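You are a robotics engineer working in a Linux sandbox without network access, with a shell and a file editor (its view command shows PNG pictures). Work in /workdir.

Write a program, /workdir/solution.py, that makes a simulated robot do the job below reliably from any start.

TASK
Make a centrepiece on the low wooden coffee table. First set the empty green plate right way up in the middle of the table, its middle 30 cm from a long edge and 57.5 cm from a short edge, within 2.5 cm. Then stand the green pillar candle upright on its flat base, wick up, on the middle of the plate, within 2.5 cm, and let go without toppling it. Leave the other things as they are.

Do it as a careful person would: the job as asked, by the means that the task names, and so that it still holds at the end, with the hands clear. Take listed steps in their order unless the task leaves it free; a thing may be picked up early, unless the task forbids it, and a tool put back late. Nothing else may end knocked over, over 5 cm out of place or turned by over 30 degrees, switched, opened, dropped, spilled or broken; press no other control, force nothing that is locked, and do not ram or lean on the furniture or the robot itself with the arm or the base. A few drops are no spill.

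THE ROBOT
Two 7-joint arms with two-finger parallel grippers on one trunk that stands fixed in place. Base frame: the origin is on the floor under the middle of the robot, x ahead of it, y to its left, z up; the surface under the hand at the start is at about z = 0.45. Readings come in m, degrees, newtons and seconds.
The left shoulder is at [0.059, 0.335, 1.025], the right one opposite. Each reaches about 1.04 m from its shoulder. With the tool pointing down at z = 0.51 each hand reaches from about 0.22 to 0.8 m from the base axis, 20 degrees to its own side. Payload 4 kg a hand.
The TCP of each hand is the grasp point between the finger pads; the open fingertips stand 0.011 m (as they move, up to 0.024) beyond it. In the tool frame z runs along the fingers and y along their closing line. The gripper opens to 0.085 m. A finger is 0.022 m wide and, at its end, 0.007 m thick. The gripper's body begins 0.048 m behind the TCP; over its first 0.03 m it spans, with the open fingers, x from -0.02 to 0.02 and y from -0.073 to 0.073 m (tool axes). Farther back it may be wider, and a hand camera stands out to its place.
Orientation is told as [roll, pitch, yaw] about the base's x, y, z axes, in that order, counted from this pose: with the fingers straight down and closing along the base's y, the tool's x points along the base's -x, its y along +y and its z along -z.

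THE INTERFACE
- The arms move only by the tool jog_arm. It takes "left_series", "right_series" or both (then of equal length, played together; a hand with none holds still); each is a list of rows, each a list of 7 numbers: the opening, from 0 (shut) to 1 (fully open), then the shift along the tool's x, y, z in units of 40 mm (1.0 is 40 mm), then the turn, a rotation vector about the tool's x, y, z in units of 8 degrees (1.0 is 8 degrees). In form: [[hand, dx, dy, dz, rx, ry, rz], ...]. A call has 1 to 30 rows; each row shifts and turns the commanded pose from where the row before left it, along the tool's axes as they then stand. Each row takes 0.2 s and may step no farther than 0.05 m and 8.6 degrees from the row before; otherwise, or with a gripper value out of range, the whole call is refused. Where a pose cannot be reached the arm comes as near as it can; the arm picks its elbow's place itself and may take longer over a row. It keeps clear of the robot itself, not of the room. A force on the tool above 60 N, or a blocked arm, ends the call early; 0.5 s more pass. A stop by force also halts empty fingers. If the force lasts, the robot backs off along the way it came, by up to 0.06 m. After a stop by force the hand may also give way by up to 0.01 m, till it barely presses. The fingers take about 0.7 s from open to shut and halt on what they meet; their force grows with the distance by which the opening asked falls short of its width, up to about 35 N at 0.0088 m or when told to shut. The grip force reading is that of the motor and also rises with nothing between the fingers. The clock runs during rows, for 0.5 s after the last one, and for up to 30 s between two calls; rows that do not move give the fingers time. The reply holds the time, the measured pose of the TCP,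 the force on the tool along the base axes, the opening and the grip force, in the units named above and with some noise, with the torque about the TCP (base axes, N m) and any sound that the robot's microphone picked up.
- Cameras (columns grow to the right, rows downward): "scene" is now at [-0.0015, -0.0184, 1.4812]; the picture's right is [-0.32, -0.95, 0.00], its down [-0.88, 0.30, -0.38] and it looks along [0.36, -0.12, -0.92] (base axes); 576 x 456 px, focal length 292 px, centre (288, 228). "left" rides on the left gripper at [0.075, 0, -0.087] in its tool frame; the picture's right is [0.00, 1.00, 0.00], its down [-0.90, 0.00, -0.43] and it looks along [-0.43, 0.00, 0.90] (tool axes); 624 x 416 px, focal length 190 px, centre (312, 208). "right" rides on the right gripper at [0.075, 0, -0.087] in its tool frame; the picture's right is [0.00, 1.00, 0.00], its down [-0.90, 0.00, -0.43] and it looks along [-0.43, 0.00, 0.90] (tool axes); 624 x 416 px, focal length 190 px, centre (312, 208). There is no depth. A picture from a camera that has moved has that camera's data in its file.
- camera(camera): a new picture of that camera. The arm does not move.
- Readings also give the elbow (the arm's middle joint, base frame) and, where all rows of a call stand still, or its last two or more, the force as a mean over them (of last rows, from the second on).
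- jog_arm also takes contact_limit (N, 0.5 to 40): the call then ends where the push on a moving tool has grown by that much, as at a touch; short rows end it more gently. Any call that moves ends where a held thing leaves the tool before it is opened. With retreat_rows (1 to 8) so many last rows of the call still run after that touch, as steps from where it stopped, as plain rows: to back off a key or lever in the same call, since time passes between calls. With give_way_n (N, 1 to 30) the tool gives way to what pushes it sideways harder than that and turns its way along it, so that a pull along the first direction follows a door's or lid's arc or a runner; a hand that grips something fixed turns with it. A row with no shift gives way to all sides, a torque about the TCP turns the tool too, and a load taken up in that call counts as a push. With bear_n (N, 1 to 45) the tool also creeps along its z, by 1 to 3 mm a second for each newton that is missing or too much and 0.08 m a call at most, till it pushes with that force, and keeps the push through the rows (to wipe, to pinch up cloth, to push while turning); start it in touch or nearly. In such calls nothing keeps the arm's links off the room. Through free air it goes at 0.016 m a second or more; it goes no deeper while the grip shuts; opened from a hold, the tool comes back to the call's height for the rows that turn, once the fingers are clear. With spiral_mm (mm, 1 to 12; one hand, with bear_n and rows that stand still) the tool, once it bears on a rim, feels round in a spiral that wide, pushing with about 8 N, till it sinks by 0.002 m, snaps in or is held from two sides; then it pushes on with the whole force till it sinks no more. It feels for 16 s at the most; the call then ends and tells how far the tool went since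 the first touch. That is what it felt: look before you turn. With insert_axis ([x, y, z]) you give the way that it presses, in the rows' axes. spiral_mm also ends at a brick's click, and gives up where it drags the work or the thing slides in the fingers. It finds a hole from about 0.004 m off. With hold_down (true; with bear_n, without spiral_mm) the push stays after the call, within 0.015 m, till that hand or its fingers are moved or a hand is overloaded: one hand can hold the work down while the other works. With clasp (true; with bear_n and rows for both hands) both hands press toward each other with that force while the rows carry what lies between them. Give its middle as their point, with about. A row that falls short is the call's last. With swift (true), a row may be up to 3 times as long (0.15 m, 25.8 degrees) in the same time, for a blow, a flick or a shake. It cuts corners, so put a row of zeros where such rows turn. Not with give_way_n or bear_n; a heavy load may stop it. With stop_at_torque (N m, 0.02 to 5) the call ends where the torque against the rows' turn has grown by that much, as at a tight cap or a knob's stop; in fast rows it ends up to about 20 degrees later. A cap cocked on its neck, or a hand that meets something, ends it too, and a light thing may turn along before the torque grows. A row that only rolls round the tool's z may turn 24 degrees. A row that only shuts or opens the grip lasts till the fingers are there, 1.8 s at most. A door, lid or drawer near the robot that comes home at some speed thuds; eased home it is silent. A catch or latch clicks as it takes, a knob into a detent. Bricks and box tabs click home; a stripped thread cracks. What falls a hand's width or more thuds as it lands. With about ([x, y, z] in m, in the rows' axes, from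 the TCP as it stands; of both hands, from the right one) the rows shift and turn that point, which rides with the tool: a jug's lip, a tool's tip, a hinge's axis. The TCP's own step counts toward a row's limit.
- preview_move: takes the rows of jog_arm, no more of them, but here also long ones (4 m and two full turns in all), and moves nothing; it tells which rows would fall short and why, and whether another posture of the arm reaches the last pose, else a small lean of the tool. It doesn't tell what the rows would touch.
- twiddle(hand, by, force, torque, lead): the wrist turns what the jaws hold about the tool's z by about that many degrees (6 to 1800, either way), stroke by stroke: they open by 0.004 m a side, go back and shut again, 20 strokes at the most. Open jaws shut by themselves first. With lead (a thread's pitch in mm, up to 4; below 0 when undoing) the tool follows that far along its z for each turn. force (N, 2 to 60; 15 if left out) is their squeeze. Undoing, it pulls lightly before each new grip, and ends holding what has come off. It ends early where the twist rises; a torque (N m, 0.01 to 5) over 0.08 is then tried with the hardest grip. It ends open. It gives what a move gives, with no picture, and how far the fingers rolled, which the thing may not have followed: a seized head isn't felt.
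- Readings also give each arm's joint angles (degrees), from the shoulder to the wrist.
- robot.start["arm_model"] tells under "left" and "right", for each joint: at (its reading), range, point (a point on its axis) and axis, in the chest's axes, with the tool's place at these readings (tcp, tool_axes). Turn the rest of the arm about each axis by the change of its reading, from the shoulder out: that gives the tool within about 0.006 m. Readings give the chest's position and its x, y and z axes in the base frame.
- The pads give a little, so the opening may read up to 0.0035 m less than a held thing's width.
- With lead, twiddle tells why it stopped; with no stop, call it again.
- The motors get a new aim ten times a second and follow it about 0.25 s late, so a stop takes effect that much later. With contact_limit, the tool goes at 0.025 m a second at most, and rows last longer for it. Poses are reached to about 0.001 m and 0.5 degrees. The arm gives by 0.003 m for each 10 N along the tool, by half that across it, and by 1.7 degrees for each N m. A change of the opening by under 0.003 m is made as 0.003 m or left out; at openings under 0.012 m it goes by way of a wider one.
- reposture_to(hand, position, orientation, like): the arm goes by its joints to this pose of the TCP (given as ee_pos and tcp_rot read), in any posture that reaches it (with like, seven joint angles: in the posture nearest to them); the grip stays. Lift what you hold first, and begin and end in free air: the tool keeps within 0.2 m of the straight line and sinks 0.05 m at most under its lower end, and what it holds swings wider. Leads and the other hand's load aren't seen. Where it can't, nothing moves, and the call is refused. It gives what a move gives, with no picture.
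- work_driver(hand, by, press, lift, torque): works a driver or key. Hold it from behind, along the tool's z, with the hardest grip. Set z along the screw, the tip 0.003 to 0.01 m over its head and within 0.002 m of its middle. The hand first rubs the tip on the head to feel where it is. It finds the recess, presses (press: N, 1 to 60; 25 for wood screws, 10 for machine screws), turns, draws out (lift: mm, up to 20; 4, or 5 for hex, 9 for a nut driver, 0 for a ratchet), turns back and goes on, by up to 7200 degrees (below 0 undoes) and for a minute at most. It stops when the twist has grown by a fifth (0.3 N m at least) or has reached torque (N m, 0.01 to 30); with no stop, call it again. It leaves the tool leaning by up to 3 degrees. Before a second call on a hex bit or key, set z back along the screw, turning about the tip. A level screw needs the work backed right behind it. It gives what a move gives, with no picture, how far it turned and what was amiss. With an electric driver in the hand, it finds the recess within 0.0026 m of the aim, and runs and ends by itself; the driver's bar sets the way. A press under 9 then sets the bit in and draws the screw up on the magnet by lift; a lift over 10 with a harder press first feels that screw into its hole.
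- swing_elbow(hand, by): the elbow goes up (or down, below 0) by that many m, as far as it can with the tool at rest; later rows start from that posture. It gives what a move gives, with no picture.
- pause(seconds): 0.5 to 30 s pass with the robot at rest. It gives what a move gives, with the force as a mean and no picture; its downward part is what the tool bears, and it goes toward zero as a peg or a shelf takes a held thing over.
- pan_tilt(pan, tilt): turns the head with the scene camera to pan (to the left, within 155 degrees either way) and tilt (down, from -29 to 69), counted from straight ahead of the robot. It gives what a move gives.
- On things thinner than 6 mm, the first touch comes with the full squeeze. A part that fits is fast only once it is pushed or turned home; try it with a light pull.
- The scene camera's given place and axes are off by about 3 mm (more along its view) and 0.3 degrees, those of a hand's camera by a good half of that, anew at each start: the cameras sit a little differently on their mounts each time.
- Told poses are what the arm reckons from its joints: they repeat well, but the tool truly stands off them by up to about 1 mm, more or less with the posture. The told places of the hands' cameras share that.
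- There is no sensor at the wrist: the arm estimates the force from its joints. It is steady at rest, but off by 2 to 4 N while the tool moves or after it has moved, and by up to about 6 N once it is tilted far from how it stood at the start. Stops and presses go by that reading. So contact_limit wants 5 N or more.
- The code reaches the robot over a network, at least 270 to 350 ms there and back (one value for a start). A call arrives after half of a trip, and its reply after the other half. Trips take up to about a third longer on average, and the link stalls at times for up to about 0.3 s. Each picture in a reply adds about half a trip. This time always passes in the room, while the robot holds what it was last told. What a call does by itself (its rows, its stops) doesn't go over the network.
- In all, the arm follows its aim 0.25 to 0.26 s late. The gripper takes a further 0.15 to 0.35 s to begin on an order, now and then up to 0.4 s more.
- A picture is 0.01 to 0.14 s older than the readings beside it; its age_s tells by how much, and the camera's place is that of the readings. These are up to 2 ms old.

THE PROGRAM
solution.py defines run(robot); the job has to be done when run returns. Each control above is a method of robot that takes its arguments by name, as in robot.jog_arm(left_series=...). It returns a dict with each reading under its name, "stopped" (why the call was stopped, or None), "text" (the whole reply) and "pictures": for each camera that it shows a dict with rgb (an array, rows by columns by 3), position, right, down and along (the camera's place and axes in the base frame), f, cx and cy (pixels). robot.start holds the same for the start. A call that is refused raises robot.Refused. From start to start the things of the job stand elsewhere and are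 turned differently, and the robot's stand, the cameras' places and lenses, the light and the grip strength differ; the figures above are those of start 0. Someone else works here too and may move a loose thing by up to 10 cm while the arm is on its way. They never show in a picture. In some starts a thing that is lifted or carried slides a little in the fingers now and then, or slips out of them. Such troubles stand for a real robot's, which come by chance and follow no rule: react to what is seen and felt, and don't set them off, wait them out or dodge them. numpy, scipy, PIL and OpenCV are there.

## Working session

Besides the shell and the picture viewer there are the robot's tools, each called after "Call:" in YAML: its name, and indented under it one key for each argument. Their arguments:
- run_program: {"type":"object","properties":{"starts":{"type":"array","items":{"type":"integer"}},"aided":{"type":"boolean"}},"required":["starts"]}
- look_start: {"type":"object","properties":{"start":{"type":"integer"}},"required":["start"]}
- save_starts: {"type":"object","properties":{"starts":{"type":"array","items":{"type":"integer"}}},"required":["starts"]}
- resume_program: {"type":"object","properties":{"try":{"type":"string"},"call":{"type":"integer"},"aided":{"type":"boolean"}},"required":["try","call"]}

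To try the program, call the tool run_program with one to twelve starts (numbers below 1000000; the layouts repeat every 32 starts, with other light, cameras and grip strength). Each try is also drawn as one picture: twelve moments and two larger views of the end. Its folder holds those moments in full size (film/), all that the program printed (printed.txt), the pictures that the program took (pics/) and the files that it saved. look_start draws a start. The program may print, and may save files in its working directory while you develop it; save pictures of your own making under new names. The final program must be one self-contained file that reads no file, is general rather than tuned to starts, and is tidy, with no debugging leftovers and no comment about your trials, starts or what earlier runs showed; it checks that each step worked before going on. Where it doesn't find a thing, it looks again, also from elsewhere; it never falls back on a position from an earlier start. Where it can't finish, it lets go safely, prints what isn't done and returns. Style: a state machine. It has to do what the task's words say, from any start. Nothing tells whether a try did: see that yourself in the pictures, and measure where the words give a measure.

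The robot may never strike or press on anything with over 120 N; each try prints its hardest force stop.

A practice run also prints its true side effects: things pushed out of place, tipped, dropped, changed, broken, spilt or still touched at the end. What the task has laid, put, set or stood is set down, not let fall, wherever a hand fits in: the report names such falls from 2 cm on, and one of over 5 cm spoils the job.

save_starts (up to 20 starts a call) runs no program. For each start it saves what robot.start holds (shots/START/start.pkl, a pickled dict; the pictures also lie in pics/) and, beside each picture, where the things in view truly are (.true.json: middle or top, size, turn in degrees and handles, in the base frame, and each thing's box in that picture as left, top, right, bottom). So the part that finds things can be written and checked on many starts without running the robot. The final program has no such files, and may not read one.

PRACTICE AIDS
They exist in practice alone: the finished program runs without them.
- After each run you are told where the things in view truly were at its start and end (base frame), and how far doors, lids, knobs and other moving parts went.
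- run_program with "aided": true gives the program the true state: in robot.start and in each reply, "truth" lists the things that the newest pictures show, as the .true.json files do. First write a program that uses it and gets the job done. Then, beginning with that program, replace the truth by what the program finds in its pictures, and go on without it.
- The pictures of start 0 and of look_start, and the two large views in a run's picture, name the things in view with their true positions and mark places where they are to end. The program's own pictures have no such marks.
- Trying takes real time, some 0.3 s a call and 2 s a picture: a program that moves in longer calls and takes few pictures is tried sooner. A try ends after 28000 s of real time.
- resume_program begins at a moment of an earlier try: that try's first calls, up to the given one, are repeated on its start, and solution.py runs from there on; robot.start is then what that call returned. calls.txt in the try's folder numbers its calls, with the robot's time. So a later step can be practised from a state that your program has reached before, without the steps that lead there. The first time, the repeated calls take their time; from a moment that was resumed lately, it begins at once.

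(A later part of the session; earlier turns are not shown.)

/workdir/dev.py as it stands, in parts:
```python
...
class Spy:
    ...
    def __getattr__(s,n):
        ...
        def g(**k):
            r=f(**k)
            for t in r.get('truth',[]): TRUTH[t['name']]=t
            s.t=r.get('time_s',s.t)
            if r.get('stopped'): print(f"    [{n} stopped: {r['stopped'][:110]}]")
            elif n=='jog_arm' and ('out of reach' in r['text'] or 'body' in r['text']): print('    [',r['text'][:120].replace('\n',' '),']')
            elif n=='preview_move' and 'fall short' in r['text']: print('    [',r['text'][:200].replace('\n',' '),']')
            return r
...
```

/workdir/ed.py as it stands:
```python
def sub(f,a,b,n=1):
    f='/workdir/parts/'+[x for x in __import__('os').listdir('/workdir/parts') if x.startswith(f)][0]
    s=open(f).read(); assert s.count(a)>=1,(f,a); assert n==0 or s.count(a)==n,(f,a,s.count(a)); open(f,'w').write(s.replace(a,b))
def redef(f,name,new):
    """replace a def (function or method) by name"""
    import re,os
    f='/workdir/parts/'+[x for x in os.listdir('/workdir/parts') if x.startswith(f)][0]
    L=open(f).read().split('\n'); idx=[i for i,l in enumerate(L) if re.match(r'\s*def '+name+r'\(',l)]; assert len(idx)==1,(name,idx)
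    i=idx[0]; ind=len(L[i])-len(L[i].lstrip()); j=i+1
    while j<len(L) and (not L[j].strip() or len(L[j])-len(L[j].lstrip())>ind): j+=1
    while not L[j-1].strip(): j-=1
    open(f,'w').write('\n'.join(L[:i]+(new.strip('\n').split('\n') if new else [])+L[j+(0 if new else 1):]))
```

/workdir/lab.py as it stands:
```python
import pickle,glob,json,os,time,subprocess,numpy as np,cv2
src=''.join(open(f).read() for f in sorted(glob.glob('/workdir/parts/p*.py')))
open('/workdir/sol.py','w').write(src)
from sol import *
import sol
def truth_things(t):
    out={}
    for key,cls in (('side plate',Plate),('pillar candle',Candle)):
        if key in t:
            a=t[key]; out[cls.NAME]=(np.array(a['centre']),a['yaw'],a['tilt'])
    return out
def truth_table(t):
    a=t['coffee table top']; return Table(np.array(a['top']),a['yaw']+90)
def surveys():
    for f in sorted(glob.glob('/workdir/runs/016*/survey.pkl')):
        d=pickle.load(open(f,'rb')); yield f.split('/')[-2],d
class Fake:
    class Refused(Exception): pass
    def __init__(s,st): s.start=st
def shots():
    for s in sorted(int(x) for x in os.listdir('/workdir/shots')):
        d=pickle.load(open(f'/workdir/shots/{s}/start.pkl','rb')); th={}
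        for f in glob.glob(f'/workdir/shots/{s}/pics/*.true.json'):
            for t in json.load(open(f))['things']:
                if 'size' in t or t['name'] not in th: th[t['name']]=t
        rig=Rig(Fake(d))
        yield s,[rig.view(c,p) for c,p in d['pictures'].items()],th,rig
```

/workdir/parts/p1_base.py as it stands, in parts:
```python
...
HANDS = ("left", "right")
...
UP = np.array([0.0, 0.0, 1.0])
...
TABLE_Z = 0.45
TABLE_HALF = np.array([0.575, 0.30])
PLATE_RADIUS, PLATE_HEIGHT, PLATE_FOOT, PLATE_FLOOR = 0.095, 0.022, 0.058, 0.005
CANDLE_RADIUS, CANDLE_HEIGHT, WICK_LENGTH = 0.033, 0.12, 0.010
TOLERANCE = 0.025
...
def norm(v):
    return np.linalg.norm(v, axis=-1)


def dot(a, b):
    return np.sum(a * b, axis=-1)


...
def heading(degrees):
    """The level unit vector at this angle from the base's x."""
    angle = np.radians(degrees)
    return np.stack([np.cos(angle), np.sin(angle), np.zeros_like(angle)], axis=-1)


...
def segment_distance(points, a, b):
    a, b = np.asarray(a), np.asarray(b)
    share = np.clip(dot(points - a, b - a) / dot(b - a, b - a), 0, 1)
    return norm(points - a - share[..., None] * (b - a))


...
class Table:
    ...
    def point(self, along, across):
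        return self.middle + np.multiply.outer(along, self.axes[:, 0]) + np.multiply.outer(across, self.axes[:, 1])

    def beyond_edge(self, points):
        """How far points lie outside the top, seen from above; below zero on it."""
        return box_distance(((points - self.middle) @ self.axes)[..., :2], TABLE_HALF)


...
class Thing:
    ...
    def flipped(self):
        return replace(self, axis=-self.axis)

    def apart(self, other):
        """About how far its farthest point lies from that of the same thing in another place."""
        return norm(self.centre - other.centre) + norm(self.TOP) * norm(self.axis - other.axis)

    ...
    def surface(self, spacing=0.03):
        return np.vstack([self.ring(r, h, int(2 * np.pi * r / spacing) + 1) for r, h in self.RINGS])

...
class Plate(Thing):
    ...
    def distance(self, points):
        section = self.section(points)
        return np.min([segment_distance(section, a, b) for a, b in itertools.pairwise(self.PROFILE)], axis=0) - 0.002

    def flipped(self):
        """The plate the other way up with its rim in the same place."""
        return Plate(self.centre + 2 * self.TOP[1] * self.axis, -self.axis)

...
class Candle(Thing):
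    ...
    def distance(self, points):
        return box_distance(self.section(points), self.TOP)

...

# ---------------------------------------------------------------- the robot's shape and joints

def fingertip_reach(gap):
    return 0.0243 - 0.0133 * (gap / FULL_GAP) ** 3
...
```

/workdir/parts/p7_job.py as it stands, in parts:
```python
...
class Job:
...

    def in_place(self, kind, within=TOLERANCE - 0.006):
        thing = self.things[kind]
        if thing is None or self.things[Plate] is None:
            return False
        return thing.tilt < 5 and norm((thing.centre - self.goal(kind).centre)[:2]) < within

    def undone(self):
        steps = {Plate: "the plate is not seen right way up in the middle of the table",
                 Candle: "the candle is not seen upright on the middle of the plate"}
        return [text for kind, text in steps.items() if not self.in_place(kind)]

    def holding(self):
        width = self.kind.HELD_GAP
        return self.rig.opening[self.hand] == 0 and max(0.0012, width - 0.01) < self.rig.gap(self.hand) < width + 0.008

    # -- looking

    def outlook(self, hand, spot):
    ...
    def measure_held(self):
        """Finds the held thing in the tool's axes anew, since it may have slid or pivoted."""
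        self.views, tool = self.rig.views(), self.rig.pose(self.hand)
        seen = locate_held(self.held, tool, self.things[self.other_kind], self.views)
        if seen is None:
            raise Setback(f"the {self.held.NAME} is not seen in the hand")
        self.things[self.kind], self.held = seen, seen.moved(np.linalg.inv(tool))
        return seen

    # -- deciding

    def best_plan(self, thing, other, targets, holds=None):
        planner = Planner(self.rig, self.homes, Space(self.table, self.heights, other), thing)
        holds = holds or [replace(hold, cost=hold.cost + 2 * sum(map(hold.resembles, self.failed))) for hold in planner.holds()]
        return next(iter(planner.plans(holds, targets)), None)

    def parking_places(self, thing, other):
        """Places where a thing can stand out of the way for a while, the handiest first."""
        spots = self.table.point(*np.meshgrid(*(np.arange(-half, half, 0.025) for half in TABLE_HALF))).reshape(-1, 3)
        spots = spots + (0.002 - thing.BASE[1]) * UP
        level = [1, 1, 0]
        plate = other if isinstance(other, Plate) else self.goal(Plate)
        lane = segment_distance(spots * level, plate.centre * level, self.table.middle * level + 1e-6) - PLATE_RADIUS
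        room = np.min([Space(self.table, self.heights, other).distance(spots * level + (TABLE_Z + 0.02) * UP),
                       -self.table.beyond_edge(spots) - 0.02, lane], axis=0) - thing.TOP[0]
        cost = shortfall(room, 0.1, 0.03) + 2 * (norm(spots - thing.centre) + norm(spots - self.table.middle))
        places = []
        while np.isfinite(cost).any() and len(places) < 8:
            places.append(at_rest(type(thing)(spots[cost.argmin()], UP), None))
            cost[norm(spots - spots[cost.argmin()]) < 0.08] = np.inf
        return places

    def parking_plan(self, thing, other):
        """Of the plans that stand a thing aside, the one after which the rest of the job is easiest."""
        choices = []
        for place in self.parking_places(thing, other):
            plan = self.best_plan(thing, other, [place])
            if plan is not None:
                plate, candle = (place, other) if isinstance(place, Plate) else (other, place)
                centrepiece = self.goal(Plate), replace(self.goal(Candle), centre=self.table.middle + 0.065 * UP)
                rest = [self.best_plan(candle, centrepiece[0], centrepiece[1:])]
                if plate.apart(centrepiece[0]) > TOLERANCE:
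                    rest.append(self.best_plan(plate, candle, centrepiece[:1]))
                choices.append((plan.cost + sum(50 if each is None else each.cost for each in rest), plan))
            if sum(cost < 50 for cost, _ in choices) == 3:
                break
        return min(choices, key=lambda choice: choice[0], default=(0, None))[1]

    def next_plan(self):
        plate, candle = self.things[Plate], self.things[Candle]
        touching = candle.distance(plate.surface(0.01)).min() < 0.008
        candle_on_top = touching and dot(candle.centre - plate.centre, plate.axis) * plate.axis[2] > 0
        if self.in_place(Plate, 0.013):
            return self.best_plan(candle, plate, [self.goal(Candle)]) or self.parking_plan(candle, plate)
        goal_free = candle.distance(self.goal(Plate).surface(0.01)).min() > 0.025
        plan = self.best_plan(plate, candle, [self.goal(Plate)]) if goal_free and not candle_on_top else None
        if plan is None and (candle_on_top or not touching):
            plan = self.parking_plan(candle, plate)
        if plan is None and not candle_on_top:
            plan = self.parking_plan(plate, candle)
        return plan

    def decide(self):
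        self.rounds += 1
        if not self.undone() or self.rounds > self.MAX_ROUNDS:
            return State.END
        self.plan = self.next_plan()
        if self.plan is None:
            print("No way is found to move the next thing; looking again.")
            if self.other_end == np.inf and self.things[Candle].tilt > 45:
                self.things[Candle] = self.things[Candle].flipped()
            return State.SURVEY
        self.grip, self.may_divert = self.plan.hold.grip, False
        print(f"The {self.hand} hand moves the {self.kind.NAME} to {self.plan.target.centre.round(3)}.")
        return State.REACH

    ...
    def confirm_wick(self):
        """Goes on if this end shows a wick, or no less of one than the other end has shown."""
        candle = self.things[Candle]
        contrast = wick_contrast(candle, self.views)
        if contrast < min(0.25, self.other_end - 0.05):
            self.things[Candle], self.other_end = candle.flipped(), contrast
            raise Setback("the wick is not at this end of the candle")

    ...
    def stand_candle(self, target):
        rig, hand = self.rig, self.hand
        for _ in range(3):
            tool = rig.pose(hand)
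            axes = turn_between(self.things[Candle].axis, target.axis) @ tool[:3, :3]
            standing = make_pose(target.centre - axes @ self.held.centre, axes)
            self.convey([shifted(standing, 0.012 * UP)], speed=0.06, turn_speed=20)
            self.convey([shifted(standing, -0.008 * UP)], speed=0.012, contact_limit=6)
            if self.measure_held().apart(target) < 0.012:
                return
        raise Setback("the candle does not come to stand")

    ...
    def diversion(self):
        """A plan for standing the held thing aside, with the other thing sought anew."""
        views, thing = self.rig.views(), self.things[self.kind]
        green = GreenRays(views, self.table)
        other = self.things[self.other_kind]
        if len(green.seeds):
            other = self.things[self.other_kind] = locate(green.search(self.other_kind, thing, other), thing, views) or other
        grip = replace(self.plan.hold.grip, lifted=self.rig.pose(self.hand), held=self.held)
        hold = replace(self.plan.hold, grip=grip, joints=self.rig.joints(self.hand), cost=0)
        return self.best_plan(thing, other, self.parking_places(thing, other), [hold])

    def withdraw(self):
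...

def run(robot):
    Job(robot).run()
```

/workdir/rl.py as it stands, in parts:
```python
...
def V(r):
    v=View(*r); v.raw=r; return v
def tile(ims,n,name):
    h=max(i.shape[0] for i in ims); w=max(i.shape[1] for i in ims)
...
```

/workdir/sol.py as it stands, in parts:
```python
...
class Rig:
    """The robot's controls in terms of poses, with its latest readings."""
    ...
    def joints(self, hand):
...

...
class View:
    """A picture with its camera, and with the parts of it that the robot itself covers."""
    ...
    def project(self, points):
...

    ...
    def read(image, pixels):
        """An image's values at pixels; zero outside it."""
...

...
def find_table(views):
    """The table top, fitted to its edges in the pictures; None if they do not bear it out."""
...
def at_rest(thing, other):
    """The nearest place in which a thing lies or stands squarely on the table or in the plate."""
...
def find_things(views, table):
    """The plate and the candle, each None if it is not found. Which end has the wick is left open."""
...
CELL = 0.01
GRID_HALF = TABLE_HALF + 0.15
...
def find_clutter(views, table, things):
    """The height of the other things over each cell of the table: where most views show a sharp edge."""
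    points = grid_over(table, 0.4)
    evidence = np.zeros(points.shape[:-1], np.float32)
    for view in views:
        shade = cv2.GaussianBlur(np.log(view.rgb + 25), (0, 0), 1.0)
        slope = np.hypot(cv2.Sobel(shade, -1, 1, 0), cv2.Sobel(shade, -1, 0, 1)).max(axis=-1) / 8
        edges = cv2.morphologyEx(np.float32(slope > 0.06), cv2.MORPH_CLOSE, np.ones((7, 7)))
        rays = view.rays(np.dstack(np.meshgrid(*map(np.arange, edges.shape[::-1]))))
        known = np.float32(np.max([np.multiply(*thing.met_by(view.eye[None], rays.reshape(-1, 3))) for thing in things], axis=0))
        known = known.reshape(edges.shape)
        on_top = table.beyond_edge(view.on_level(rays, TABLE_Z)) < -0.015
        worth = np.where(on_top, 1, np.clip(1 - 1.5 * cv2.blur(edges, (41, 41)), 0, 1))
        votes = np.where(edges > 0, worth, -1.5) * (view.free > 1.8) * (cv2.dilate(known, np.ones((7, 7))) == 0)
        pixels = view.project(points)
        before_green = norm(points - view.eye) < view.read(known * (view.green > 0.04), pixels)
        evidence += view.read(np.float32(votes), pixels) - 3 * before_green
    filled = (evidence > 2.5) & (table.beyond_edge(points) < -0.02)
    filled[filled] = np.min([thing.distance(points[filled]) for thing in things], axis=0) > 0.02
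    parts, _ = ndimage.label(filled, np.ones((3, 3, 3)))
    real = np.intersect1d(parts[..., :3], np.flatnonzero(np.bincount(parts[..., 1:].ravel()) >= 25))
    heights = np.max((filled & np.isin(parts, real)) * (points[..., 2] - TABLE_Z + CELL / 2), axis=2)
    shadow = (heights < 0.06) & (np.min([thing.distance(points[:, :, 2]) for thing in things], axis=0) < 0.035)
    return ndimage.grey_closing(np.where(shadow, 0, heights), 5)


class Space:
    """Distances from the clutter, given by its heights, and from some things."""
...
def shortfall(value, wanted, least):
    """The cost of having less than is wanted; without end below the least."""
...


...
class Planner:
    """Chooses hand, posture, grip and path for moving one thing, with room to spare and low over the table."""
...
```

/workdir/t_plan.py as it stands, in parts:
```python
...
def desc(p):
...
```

View /workdir/runs/018_start21/film.png

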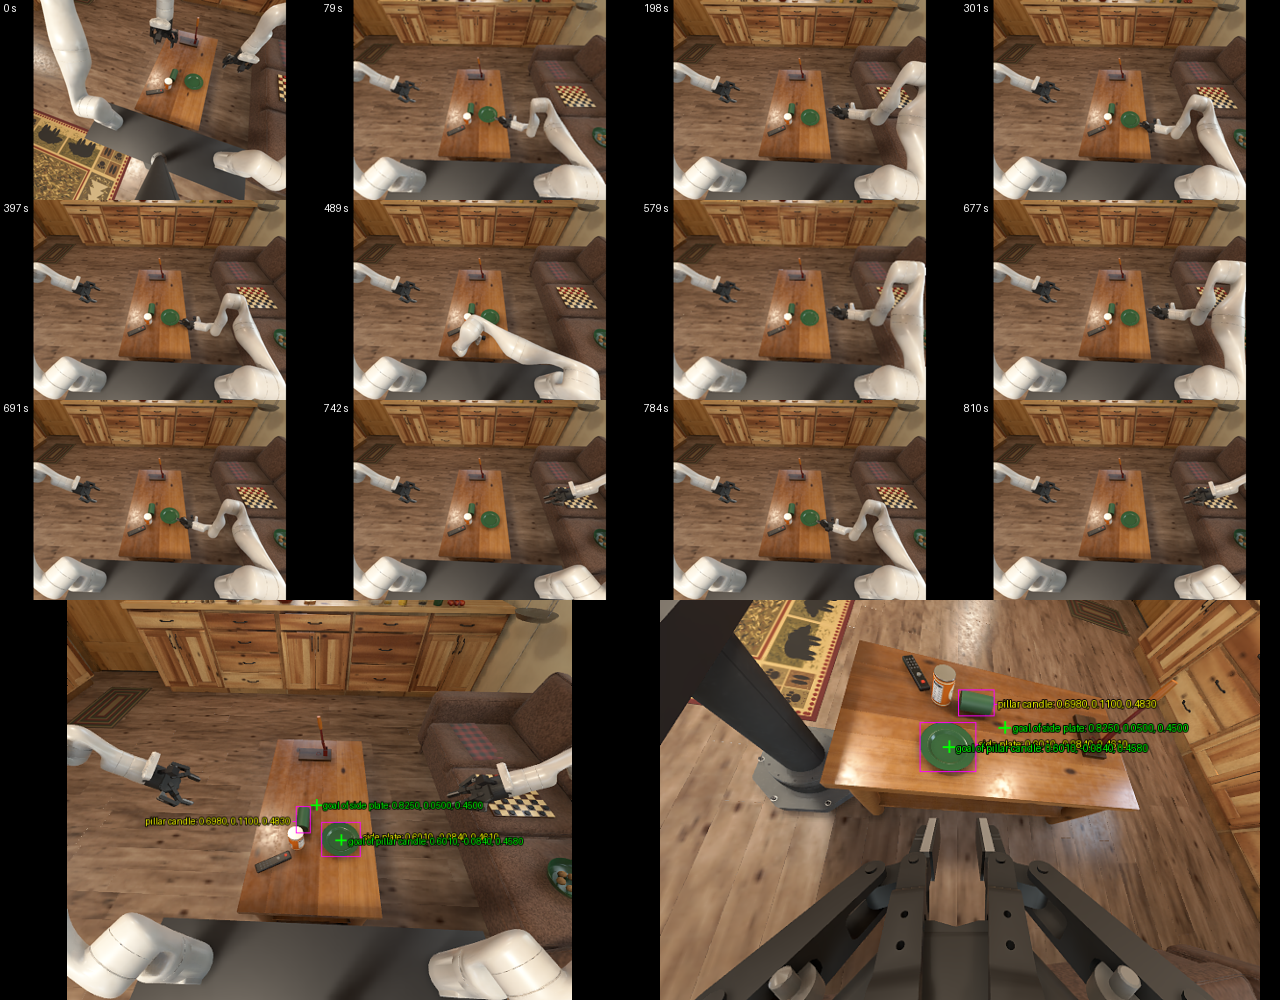

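```bash
cd /workdir && cat > parts/p6b_strategy.py <<'EOF'


class Strategy:
    """Chooses the next move by planning the whole rest of the job."""
    UNFINISHED = 50

    def __init__(self, rig, homes, table, heights, failed):
        self.rig, self.homes, self.table, self.heights, self.failed = rig, homes, table, heights, failed

    def planner(self, thing, other):
        return Planner(self.rig, self.homes, Space(self.table, self.heights, other), thing)

    def holds(self, planner):
        return [replace(hold, cost=hold.cost + 2 * sum(map(hold.resembles, self.failed))) for hold in planner.holds()]

    def parking_places(self, thing, other):
        """Places where a thing can stand out of the way for a while, the handiest first."""
        middle = self.table.middle
        spots = self.table.point(*np.meshgrid(*(np.arange(-half, half, 0.025) for half in TABLE_HALF))).reshape(-1, 3)
        plate = np.append(other.centre[:2], TABLE_Z) if isinstance(other, Plate) else middle
        room = np.min([Space(self.table, self.heights, other).distance(spots + 0.02 * UP),
                       segment_distance(spots, plate, middle + 1e-6) - PLATE_RADIUS,
                       -self.table.beyond_edge(spots) - 0.02], axis=0) - thing.TOP[0]
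        cost = shortfall(room, 0.1, 0.03) + 2 * (norm(spots - thing.centre) + norm(spots - middle))
        for _ in range(14):
            if cost.min() < np.inf:
                spot = spots[cost.argmin()]
                cost[norm(spots - spot) < 0.07] = np.inf
                yield at_rest(type(thing)(spot, UP), None)

    def next_plan(self, plate, candle):
        for asides in (1, 2):
            cost, plan = self.course(plate, candle, asides)
            if cost < self.UNFINISHED:
                break
        return plan

    def course(self, plate, candle, asides):
        """The cost of finishing the job with at most so many moves aside, and the first plan for it."""
        middle = plate_goal(self.table)
        touching = candle.distance(plate.surface(0.01)).min() < 0.008
        laden = touching and dot(candle.centre - plate.centre, plate.axis) * plate.axis[2] > 0
        plate_set = plate.apart(middle) < 0.013
        choices = [(self.UNFINISHED * (2 - plate_set), None)]
        if plate_set or not laden and candle.distance(middle.surface(0.01)).min() > 0.025:
            planner = self.planner(candle, plate) if plate_set else self.planner(plate, candle)
            plan = planner.best_plan(self.holds(planner), candle_goal(plate) if plate_set else middle)
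            if plan is not None:
                choices.append((plan.cost + (0 if plate_set else self.course(middle, candle, asides)[0]), plan))
        for thing, other, free in ((candle, plate, laden or not touching), (plate, candle, not laden and not plate_set)):
            if asides and free and min(cost for cost, _ in choices) >= self.UNFINISHED:
                choices += self.courses_aside(thing, other, asides)
        return min(choices, key=lambda choice: choice[0])

    def courses_aside(self, thing, other, asides):
        planner = self.planner(thing, other)
        holds = self.holds(planner)
        plans = filter(None, (planner.best_plan(holds, place) for place in self.parking_places(thing, other)))
        for plan in itertools.islice(plans, 5 - asides):
            after = (plan.target, other) if isinstance(thing, Plate) else (other, plan.target)
            yield plan.cost + self.course(*after, asides - 1)[0], plan
EOF
mv parts/p7_job.py parts/p8_job.py; mv parts/p6b_strategy.py parts/p7_strategy.py
python3 - <<'EOF'
import os; os.chdir('/workdir')
from ed import *
sub('p1','''

# ---------------------------------------------------------------- the robot's shape''','''

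def plate_goal(table):
    return Plate(table.middle + PLATE_HEIGHT / 2 * UP, UP)


def candle_goal(plate):
    return Candle(np.append(plate.centre[:2], TABLE_Z + PLATE_FLOOR + CANDLE_HEIGHT / 2), UP)


# ---------------------------------------------------------------- the robot's shape''')
for n in ('goal','in_place','best_plan','parking_places','parking_plan','next_plan'): redef('p8',n,'')
redef('p8','undone','''
    def undone(self):
        """What the latest pictures do not show as done, with some of the tolerance kept for their errors."""
        def in_place(thing, goal):
            return thing is not None and thing.apart(goal) < TOLERANCE - 0.007

        plate, candle = self.things[Plate], self.things[Candle]
        steps = {"the plate is not seen right way up in the middle of the table": in_place(plate, plate_goal(self.table)),
                 "the candle is not seen upright on the middle of the plate": plate and in_place(candle, candle_goal(plate))}
        return [step for step, done in steps.items() if not done]
''')
sub('p8','''    # -- deciding

''','''    # -- deciding

    def strategy(self):
        return Strategy(self.rig, self.homes, self.table, self.heights, self.failed)

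''')
sub('p8','self.plan = self.next_plan()','self.plan = self.strategy().next_plan(self.things[Plate], self.things[Candle])')
sub('p8','''        return self.best_plan(thing, other, self.parking_places(thing, other), [hold])
''','''        planner = self.strategy().planner(thing, other)
        plans = (planner.best_plan([hold], place) for place in self.strategy().parking_places(thing, other))
        return min(filter(None, plans), key=lambda plan: plan.cost, default=None)
''')
sub('p8','''            if self.measure_held().apart(target) < 0.012:
                return
''','''            candle = self.measure_held()
            if candle.tilt < 9 and (np.abs(candle.centre - target.centre) < [0.01, 0.01, 0.008]).all():
                return
''')
sub('p8','if contrast < min(0.25, self.other_end - 0.05)','if contrast < min(0.2, self.other_end - 0.05)')
s=open('dev.py').read()
s=s.replace("def run(robot):","""FLIP=False
if FLIP:
    _l=Job.likely_way_round
    Job.likely_way_round=lambda s,c,b: _l(s,c,b).flipped() if b is None else _l(s,c,b)
def run(robot):""")
s=s.replace("""print(f"    [{n} stopped: {r['stopped'][:110]}]")""","""(None if 'as was asked' in r['stopped'] and k.get('contact_limit')==6 else print(f"    [{n} stopped: {r['stopped'][:90]}]"))""")
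open('dev.py','w').write(s)
EOF
cat > t_course.py <<'EOF'
from rl import *
from t_plan import desc
for n,d in surveys():
    vs=[View(*r) for r in d['survey']+d['start']]; T=find_table(vs); p,c=find_things(vs,T); H=find_clutter(vs,T,[p,c])
    if dot(c.axis,heading(d['truth']['pillar candle']['yaw']-90))<0: c=c.flipped()
    rig=Rig(Fake(dict(d['readings'],arm_model=d['model']))); homes={h:rig.joints(h) for h in HANDS}
    S=Strategy(rig,homes,T,H,[]); print(n)
    for k in range(5):
        t0=time.time(); pl=S.next_plan(p,c)
        if pl is None: print('   none',round(time.time()-t0)); break
        print('  ',pl.thing.NAME,pl.target.centre[:2].round(2),desc(pl).split(' q0')[0],round(time.time()-t0),'s')
        if pl.thing.NAME=='plate': p=pl.target
        else: c=pl.target
        if c.apart(candle_goal(p))<.01: break
EOF
python3 t_course.py
```

```text
016_start0
   candle [ 0.4  -0.37] right (40,) pick az67/el46 put az-105/el40 cost 0.9/2.2 fall 0.023 20 s
   plate [ 0.48 -0.16] left (-1,) pick az-90/el30 put az-90/el30 cost 1.4/4.1 fall 0.038 4 s
   candle [ 0.48 -0.16] right (40,) pick az-105/el40 put az-45/el40 cost 0.4/1.9 fall 0.043 2 s
016_start1
   candle [0.55 0.06] right (30,) pick az46/el52 put az75/el30 cost 1.4/3.3 fall 0.047 22 s
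   plate [ 0.55 -0.15] right (-1,) pick az60/el30 put az75/el30 cost 1.4/3.8 fall 0.038 4 s
   candle [ 0.55 -0.15] left (40,) pick az-105/el40 put az-105/el40 cost 0.2/1.6 fall 0.044 2 s
016_start11
   plate [0.78 0.1 ] right (1,) pick az45/el30 put az60/el30 cost 2.2/5.5 fall 0.038 3 s
   candle [0.78 0.1 ] left (20,) pick az-138/el62 put az-60/el20 cost 1.8/4.4 fall 0.044 1 s
016_start14
   plate [ 0.51 -0.19] right (-1,) pick az60/el30 put az75/el30 cost 1.9/5.7 fall 0.038 3 s
   candle [ 0.51 -0.19] right (40,) pick az44/el50 put az75/el40 cost 1.0/2.5 fall 0.034 1 s
016_start15
   candle [ 0.8  -0.27] right (40,) pick az89/el50 put az-45/el40 cost 0.6/2.8 fall 0.083 20 s
   plate [ 0.65 -0.12] left (-1,) pick az-75/el30 put az-60/el30 cost 1.3/4.2 fall 0.038 4 s
   candle [ 0.65 -0.12] right (40,) pick az15/el40 put az45/el40 cost 0.2/1.7 fall 0.042 3 s
016_start20
   candle [ 0.39 -0.35] right (40,) pick az67/el46 put az-120/el40 cost 0.9/2.2 fall 0.023 21 s
   plate [ 0.48 -0.16] left (-1,) pick az-90/el30 put az-90/el30 cost 1.3/3.8 fall 0.038 4 s
   candle [ 0.48 -0.16] right (40,) pick az-90/el40 put az-60/el40 cost 0.4/1.9 fall 0.045 2 s
016_start21
   candle [0.8  0.23] left (0,) pick az-91/el70 put az-30/el0 cost 1.8/8.3 fall 0.033 25 s
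   plate [0.82 0.05] right (1,) pick az45/el30 put az45/el30 cost 1.6/4.6 fall 0.038 4 s
   candle [0.82 0.05] left (40,) pick az-60/el40 put az-60/el40 cost 0.2/1.7 fall 0.044 2 s
016_start24
   plate [ 0.55 -0.16] right (1,) pick az45/el30 put az75/el30 cost 2.1/6.1 fall 0.058 3 s
   candle [ 0.55 -0.16] right (30,) pick az44/el60 put az75/el30 cost 0.7/2.3 fall 0.026 1 s
016_start3
   candle [0.58 0.09] right (40,) pick az44/el50 put az30/el40 cost 0.7/2.0 fall 0.023 21 s
   plate [ 0.51 -0.12] right (-1,) pick az105/el30 put az75/el30 cost 1.4/3.9 fall 0.038 4 s
   candle [ 0.51 -0.12] left (40,) pick az-90/el40 put az-105/el40 cost 0.1/1.5 fall 0.044 2 s
016_start6
   none 2
016_start7
   plate [ 0.7  -0.17] left (-1,) pick az-75/el30 put az-60/el30 cost 1.3/4.4 fall 0.038 3 s
   candle [ 0.7  -0.17] right (30,) pick az58/el54 put az30/el30 cost 1.2/2.9 fall 0.037 1 s
016_start9
   plate [ 0.51 -0.13] left (-1,) pick az-60/el30 put az-75/el30 cost 1.4/4.1 fall 0.038 3 s
   candle [ 0.51 -0.13] right (40,) pick az67/el50 put az-75/el40 cost 0.6/3.8 fall 0.153 2 s
```

```bash
cd /workdir && python3 t_things.py >/dev/null; python3 - <<'EOF'
import os; os.chdir('/workdir')
from rl import *
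for n,d in surveys():
    if n not in('016_start9','016_start15'): continue
    vs=[View(*r) for r in d['survey']+d['start']]; T=find_table(vs); p,c=find_things(vs,T); H=find_clutter(vs,T,[p,c])
    S=Space(T,H); print(n,'room',S.room(c.surface()+.02*UP,0),d['truth']['food can'] if 'food can' in d['truth'] else None, c)
    i=(((c.centre-T.middle)@T.axes)[:2]+GRID_HALF)/CELL; i=i.round().astype(int)
    for r in (H[i[0]-16:i[0]+17,i[1]-8:i[1]+9].T*100).round().astype(int): print(''.join(f'{x:3d}' if x else '  .' for x in r))
EOF
```

```text
016_start15 room 0.0013964679685921706 {'name': 'food can', 'centre': [0.73, 0.142, 0.504], 'size': [0.074, 0.074, 0.108], 'yaw': 0.0, 'tilt': 0, 'foot_top_z': [0.45, 0.558]} Candle(centre=array([0.7082353 , 0.0180219 , 0.48300004]), axis=array([1.98517473e-02, 9.99802935e-01, 4.79838826e-11]))
  .  .  .  .  .  .  .  .  .  .  .  .  .  .  .  .  .  .  .  .  .  .  .  .  .  .  .  .  .  .  .  .  .
  .  .  .  .  .  .  .  .  .  .  .  .  .  .  .  .  .  .  .  .  .  .  .  .  .  .  .  .  .  .  .  .  .
  .  .  .  .  .  .  .  .  .  .  .  .  .  .  .  .  .  .  .  .  .  .  .  .  .  .  .  .  .  .  .  .  .
  .  .  .  .  .  .  .  .  .  .  .  .  .  .  .  .  .  .  .  .  .  .  .  .  .  .  .  .  .  .  .  .  .
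  .  .  .  .  .  .  .  .  .  .  .  .  .  .  .  .  .  .  .  .  .  .  .  .  .  .  .  .  .  .  .  .  .
  .  .  .  .  .  5 11  6  .  .  .  .  .  .  .  .  .  .  .  .  .  .  .  .  .  .  .  .  .  .  .  .  .
  .  .  . 13 14 13 12 10  8  .  .  .  .  .  .  .  .  .  .  .  .  .  .  .  .  .  .  .  .  .  .  .  .
 11 12 13 13 13 13 13 13 13  .  .  .  .  .  .  .  .  .  .  .  .  .  .  .  .  .  .  .  .  .  .  .  .
 12 13 13 13 13 13 13 13 13  .  .  .  .  .  .  .  .  .  .  .  .  .  .  .  .  .  .  .  .  .  .  .  .
 12 13 13 13 13 13 13 13 13  9  .  .  .  .  .  .  .  .  .  .  .  .  .  .  .  .  .  .  .  .  .  .  .
 12 13 13 13 13 13 13 13 13 10  .  .  .  .  .  .  .  .  .  .  .  .  .  .  .  .  .  .  .  .  .  .  .
 13 13 13 13 13 13 13 12 12  9  9  .  .  .  .  .  .  .  .  .  .  .  .  .  .  .  .  .  .  .  .  .  .
 12 13 13 14 13 13 13 12 10  .  .  .  .  .  .  .  .  .  .  .  .  .  .  .  .  .  .  .  .  .  .  .  .
 11 12 13 13 13 13 13 11  .  .  .  .  .  .  .  .  .  .  .  .  .  .  .  .  .  .  .  .  .  .  .  .  .
  5  5  5 11 11 11  .  .  .  .  .  .  .  .  .  .  .  .  .  .  .  .  .  .  .  .  .  .  .  .  .  .  .
  2  2  2  2 10  .  .  .  .  .  .  .  .  .  .  .  .  .  .  .  .  .  .  .  .  .  .  .  .  .  .  .  .
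  .  .  .  .  .  .  .  .  .  .  .  .  .  .  .  .  .  .  .  .  .  .  .  .  .  .  .  .  .  .  .  .  .
016_start9 room -0.005000000000000001 {'name': 'food can', 'centre': [0.853, 0.104, 0.504], 'size': [0.074, 0.074, 0.108], 'yaw': -45.0, 'tilt': 0, 'foot_top_z': [0.45, 0.558]} Candle(centre=array([ 0.78548421, -0.00661338,  0.48300005]), axis=array([-3.95015929e-01, -9.18674271e-01, -5.28391236e-10]))
  .  .  .  .  .  .  .  .  .  .  .  .  .  .  .  .  .  .  .  .  .  .  .  .  .  .  .  .  .  .  .  .  .
  .  .  .  .  .  .  .  .  .  .  .  .  .  .  .  .  .  .  .  .  .  .  .  .  .  .  .  .  .  .  .  .  .
  .  .  .  .  .  .  .  .  .  .  .  .  .  .  .  .  .  .  .  .  .  .  .  .  .  .  .  .  .  .  .  .  8
  .  .  .  .  .  .  .  .  .  .  .  .  .  .  .  .  .  .  .  .  .  .  .  .  .  .  .  .  .  .  .  8  8
  .  .  .  .  .  .  .  .  .  .  .  .  .  .  .  .  .  .  .  .  .  .  .  .  .  .  .  .  .  9  9  8  8
  .  .  .  .  .  .  .  .  .  .  .  .  .  .  .  .  .  .  .  .  .  .  .  .  .  .  .  .  .  9 10  9  9
  .  .  .  .  .  .  .  .  .  .  .  .  .  .  .  .  .  .  .  .  .  .  .  .  .  8  8 10 10 10 10 10  9
  .  .  .  .  .  .  .  .  .  .  .  .  .  .  .  .  .  .  .  .  .  .  .  .  .  9  9 11 12 11 11 11 10
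  .  .  .  .  .  .  .  .  .  .  .  .  .  .  .  .  .  .  .  .  .  .  .  .  . 11 12 12 12 12 12 12 11
  .  .  .  .  .  .  .  .  .  .  .  .  .  .  .  .  .  .  .  .  . 14 14 14 12 12 12 12 12 12 13 13 12
  .  .  .  .  .  .  .  .  .  .  .  .  .  .  .  .  .  .  .  .  . 15 14 14 12 12 12 12 12 12 13 13 12
  .  .  .  .  .  .  .  .  .  .  .  .  .  .  .  .  .  .  .  .  . 15 14 14 13 12 12 12 12 12 13 14 13
  .  .  .  .  .  .  .  .  .  .  .  .  .  .  .  .  .  .  .  .  . 15 14 14 13 12 12 12 12 12 12 12 12
  .  .  .  .  .  .  .  .  .  .  .  .  .  .  .  .  .  .  .  .  . 15 15 15 14 14 13 13 12 12 12 12 12
  .  .  .  .  .  .  .  .  .  .  .  .  .  .  .  .  .  .  .  .  .  . 15 15 15 15 13 13 12 11  9  5  .
  .  .  .  .  .  .  .  .  .  .  .  .  .  .  .  .  .  .  .  .  .  .  .  .  . 14 13 13 12 11  3  .  .
  .  .  .  .  .  .  .  .  .  .  .  .  .  .  .  .  .  .  .  .  .  .  .  .  .  .  .  .  .  .  .  .  .
```

View /workdir/v/t.png

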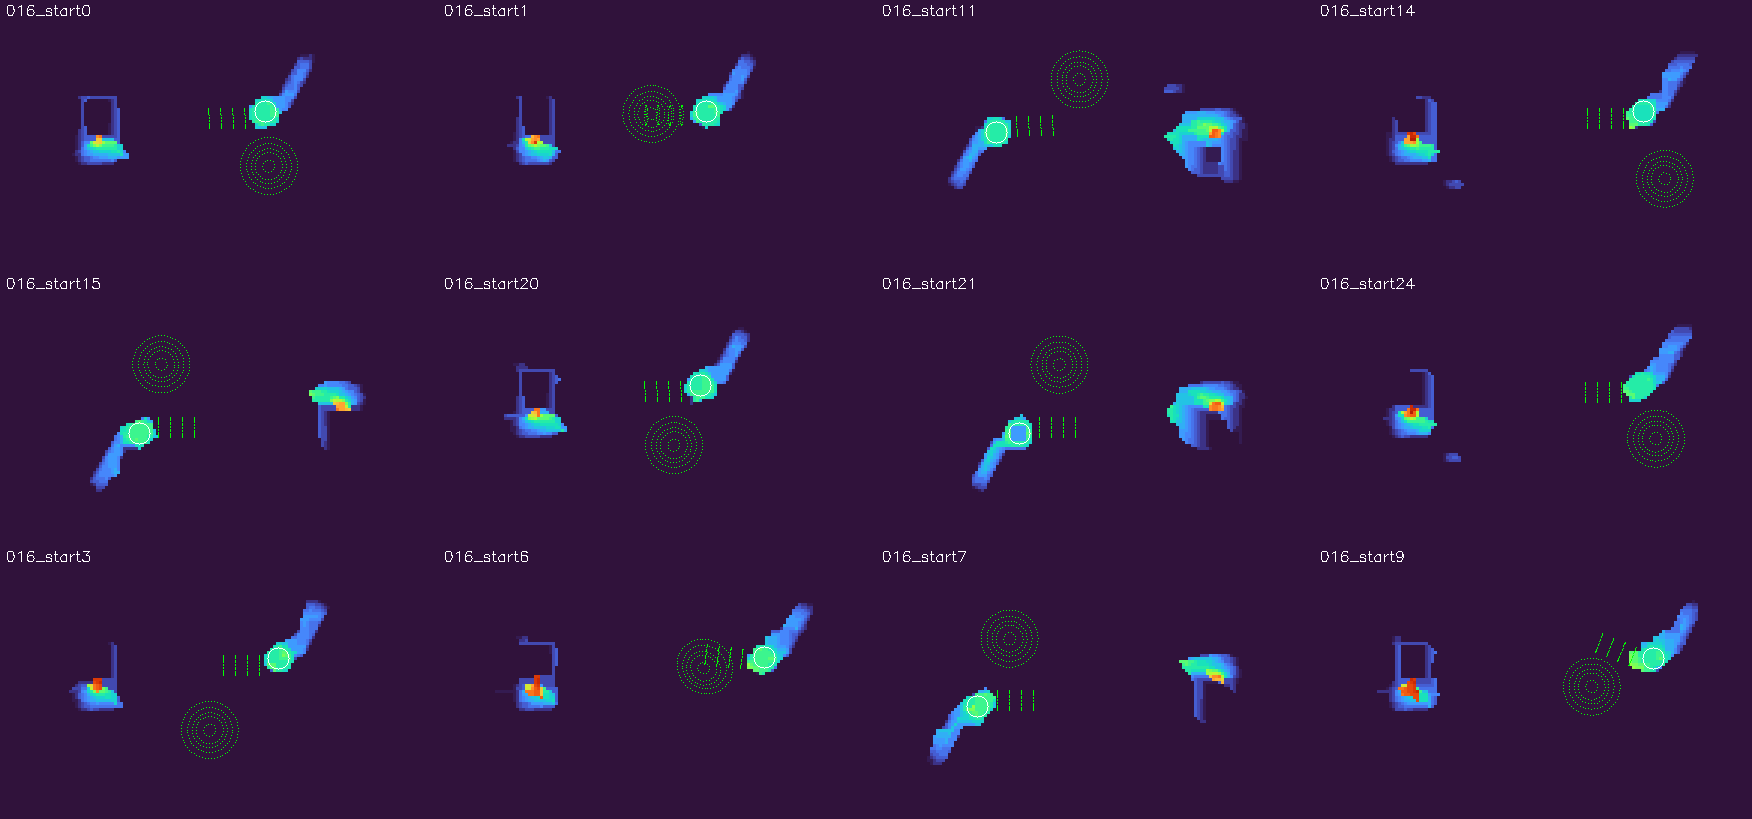

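```bash
cd /workdir && python3 - <<'EOF'
import os; os.chdir('/workdir')
from ed import *
sub('p5','''    shadow = (heights < 0.06) & (np.min([thing.distance(points[:, :, 2]) for thing in things], axis=0) < 0.035)
    return ndimage.grey_closing(np.where(shadow, 0, heights), 5)
''','''    beside = np.min([thing.distance(points[:, :, :12]).min(axis=2) for thing in things], axis=0)
    shadow = (heights < 0.06) & (beside < 0.035)
    return ndimage.grey_closing(np.where(shadow, 0, heights), 5) * (beside > 0.016)
''')
from rl import *
for n,d in surveys():
    if n!='016_start6': continue
    vs=[V(r) for r in d['survey']+d['start']]; T=find_table(vs); p,c=find_things(vs,T); print(T,p,c,d['truth'],sep='\n'); ims=[]
    for v in vs[:11]:
        q=v.project(p.centre); z=4
        ims.append(cv2.warpAffine(v.raw[0]['rgb'],np.float32([[z,0,200-z*q[0]],[0,z,170-z*q[1]]]),(400,340),flags=cv2.INTER_CUBIC))
    tile(ims[:8],4,'v/t.png')
for s,vs,th,rig in shots():
    if s%32==6: print(s,{k:(v.get('centre'),v.get('yaw'),v.get('tilt')) for k,v in th.items()})
EOF
```

```text
Table(middle=array([ 0.50998551, -0.1227548 ,  0.45      ]), angle=np.float64(44.8800289906795))
Plate(centre=array([ 0.65718463, -0.04702709,  0.49763894]), axis=array([ 0.34925931, -0.04903372, -0.93574229]))
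Candle(centre=array([ 0.72859086, -0.02588216,  0.483     ]), axis=array([-6.14670603e-01, -7.88783906e-01,  5.48962551e-10]))
{'side plate': {'name': 'side plate', 'centre': [0.658, -0.048, 0.495], 'size': [0.19, 0.19, 0.022], 'yaw': 93.0, 'tilt': 158, 'foot_top_z': [0.444, 0.546]}, 'coffee table top': {'name': 'coffee table top', 'top': [0.513, -0.124, 0.45], 'size': [0.54, 1.09], 'yaw': -45.0}, 'pillar candle': {'name': 'pillar candle', 'centre': [0.73, -0.028, 0.482], 'size': [0.066, 0.066, 0.12], 'yaw': -38.0, 'tilt': 90, 'foot_top_z': [0.441, 0.522]}, 'lever nutcracker lever': {'name': 'lever nutcracker lever', 'centre': [0.212, -0.395, 0.62], 'handles': [[0.221, -0.405, 0.704]], 'moves': 'turns', 'axis': [0.71, 0.71, 0.0], 'pivot': [0.195, -0.378, 0.501], 'now': 0.0, 'shut_open': [0.0, 75.0]}, 'food can': {'name': 'food can', 'centre': [0.822, 0.072, 0.504], 'size': [0.074, 0.074, 0.108], 'yaw': -45.0, 'tilt': 0, 'foot_top_z': [0.45, 0.558]}}
6 {'side plate': ([0.658, -0.048, 0.495], 93.0, 158), 'coffee table top': (None, -45.0, None), 'pillar candle': ([0.73, -0.028, 0.482], -38.0, 90)}
38 {'side plate': ([0.658, -0.048, 0.495], 93.0, 158), 'coffee table top': (None, -45.0, None), 'pillar candle': ([0.73, -0.028, 0.482], -38.0, 90)}
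70 {'side plate': ([0.658, -0.048, 0.495], 93.0, 158), 'coffee table top': (None, -45.0, None), 'pillar candle': ([0.73, -0.028, 0.482], -38.0, 90)}
```

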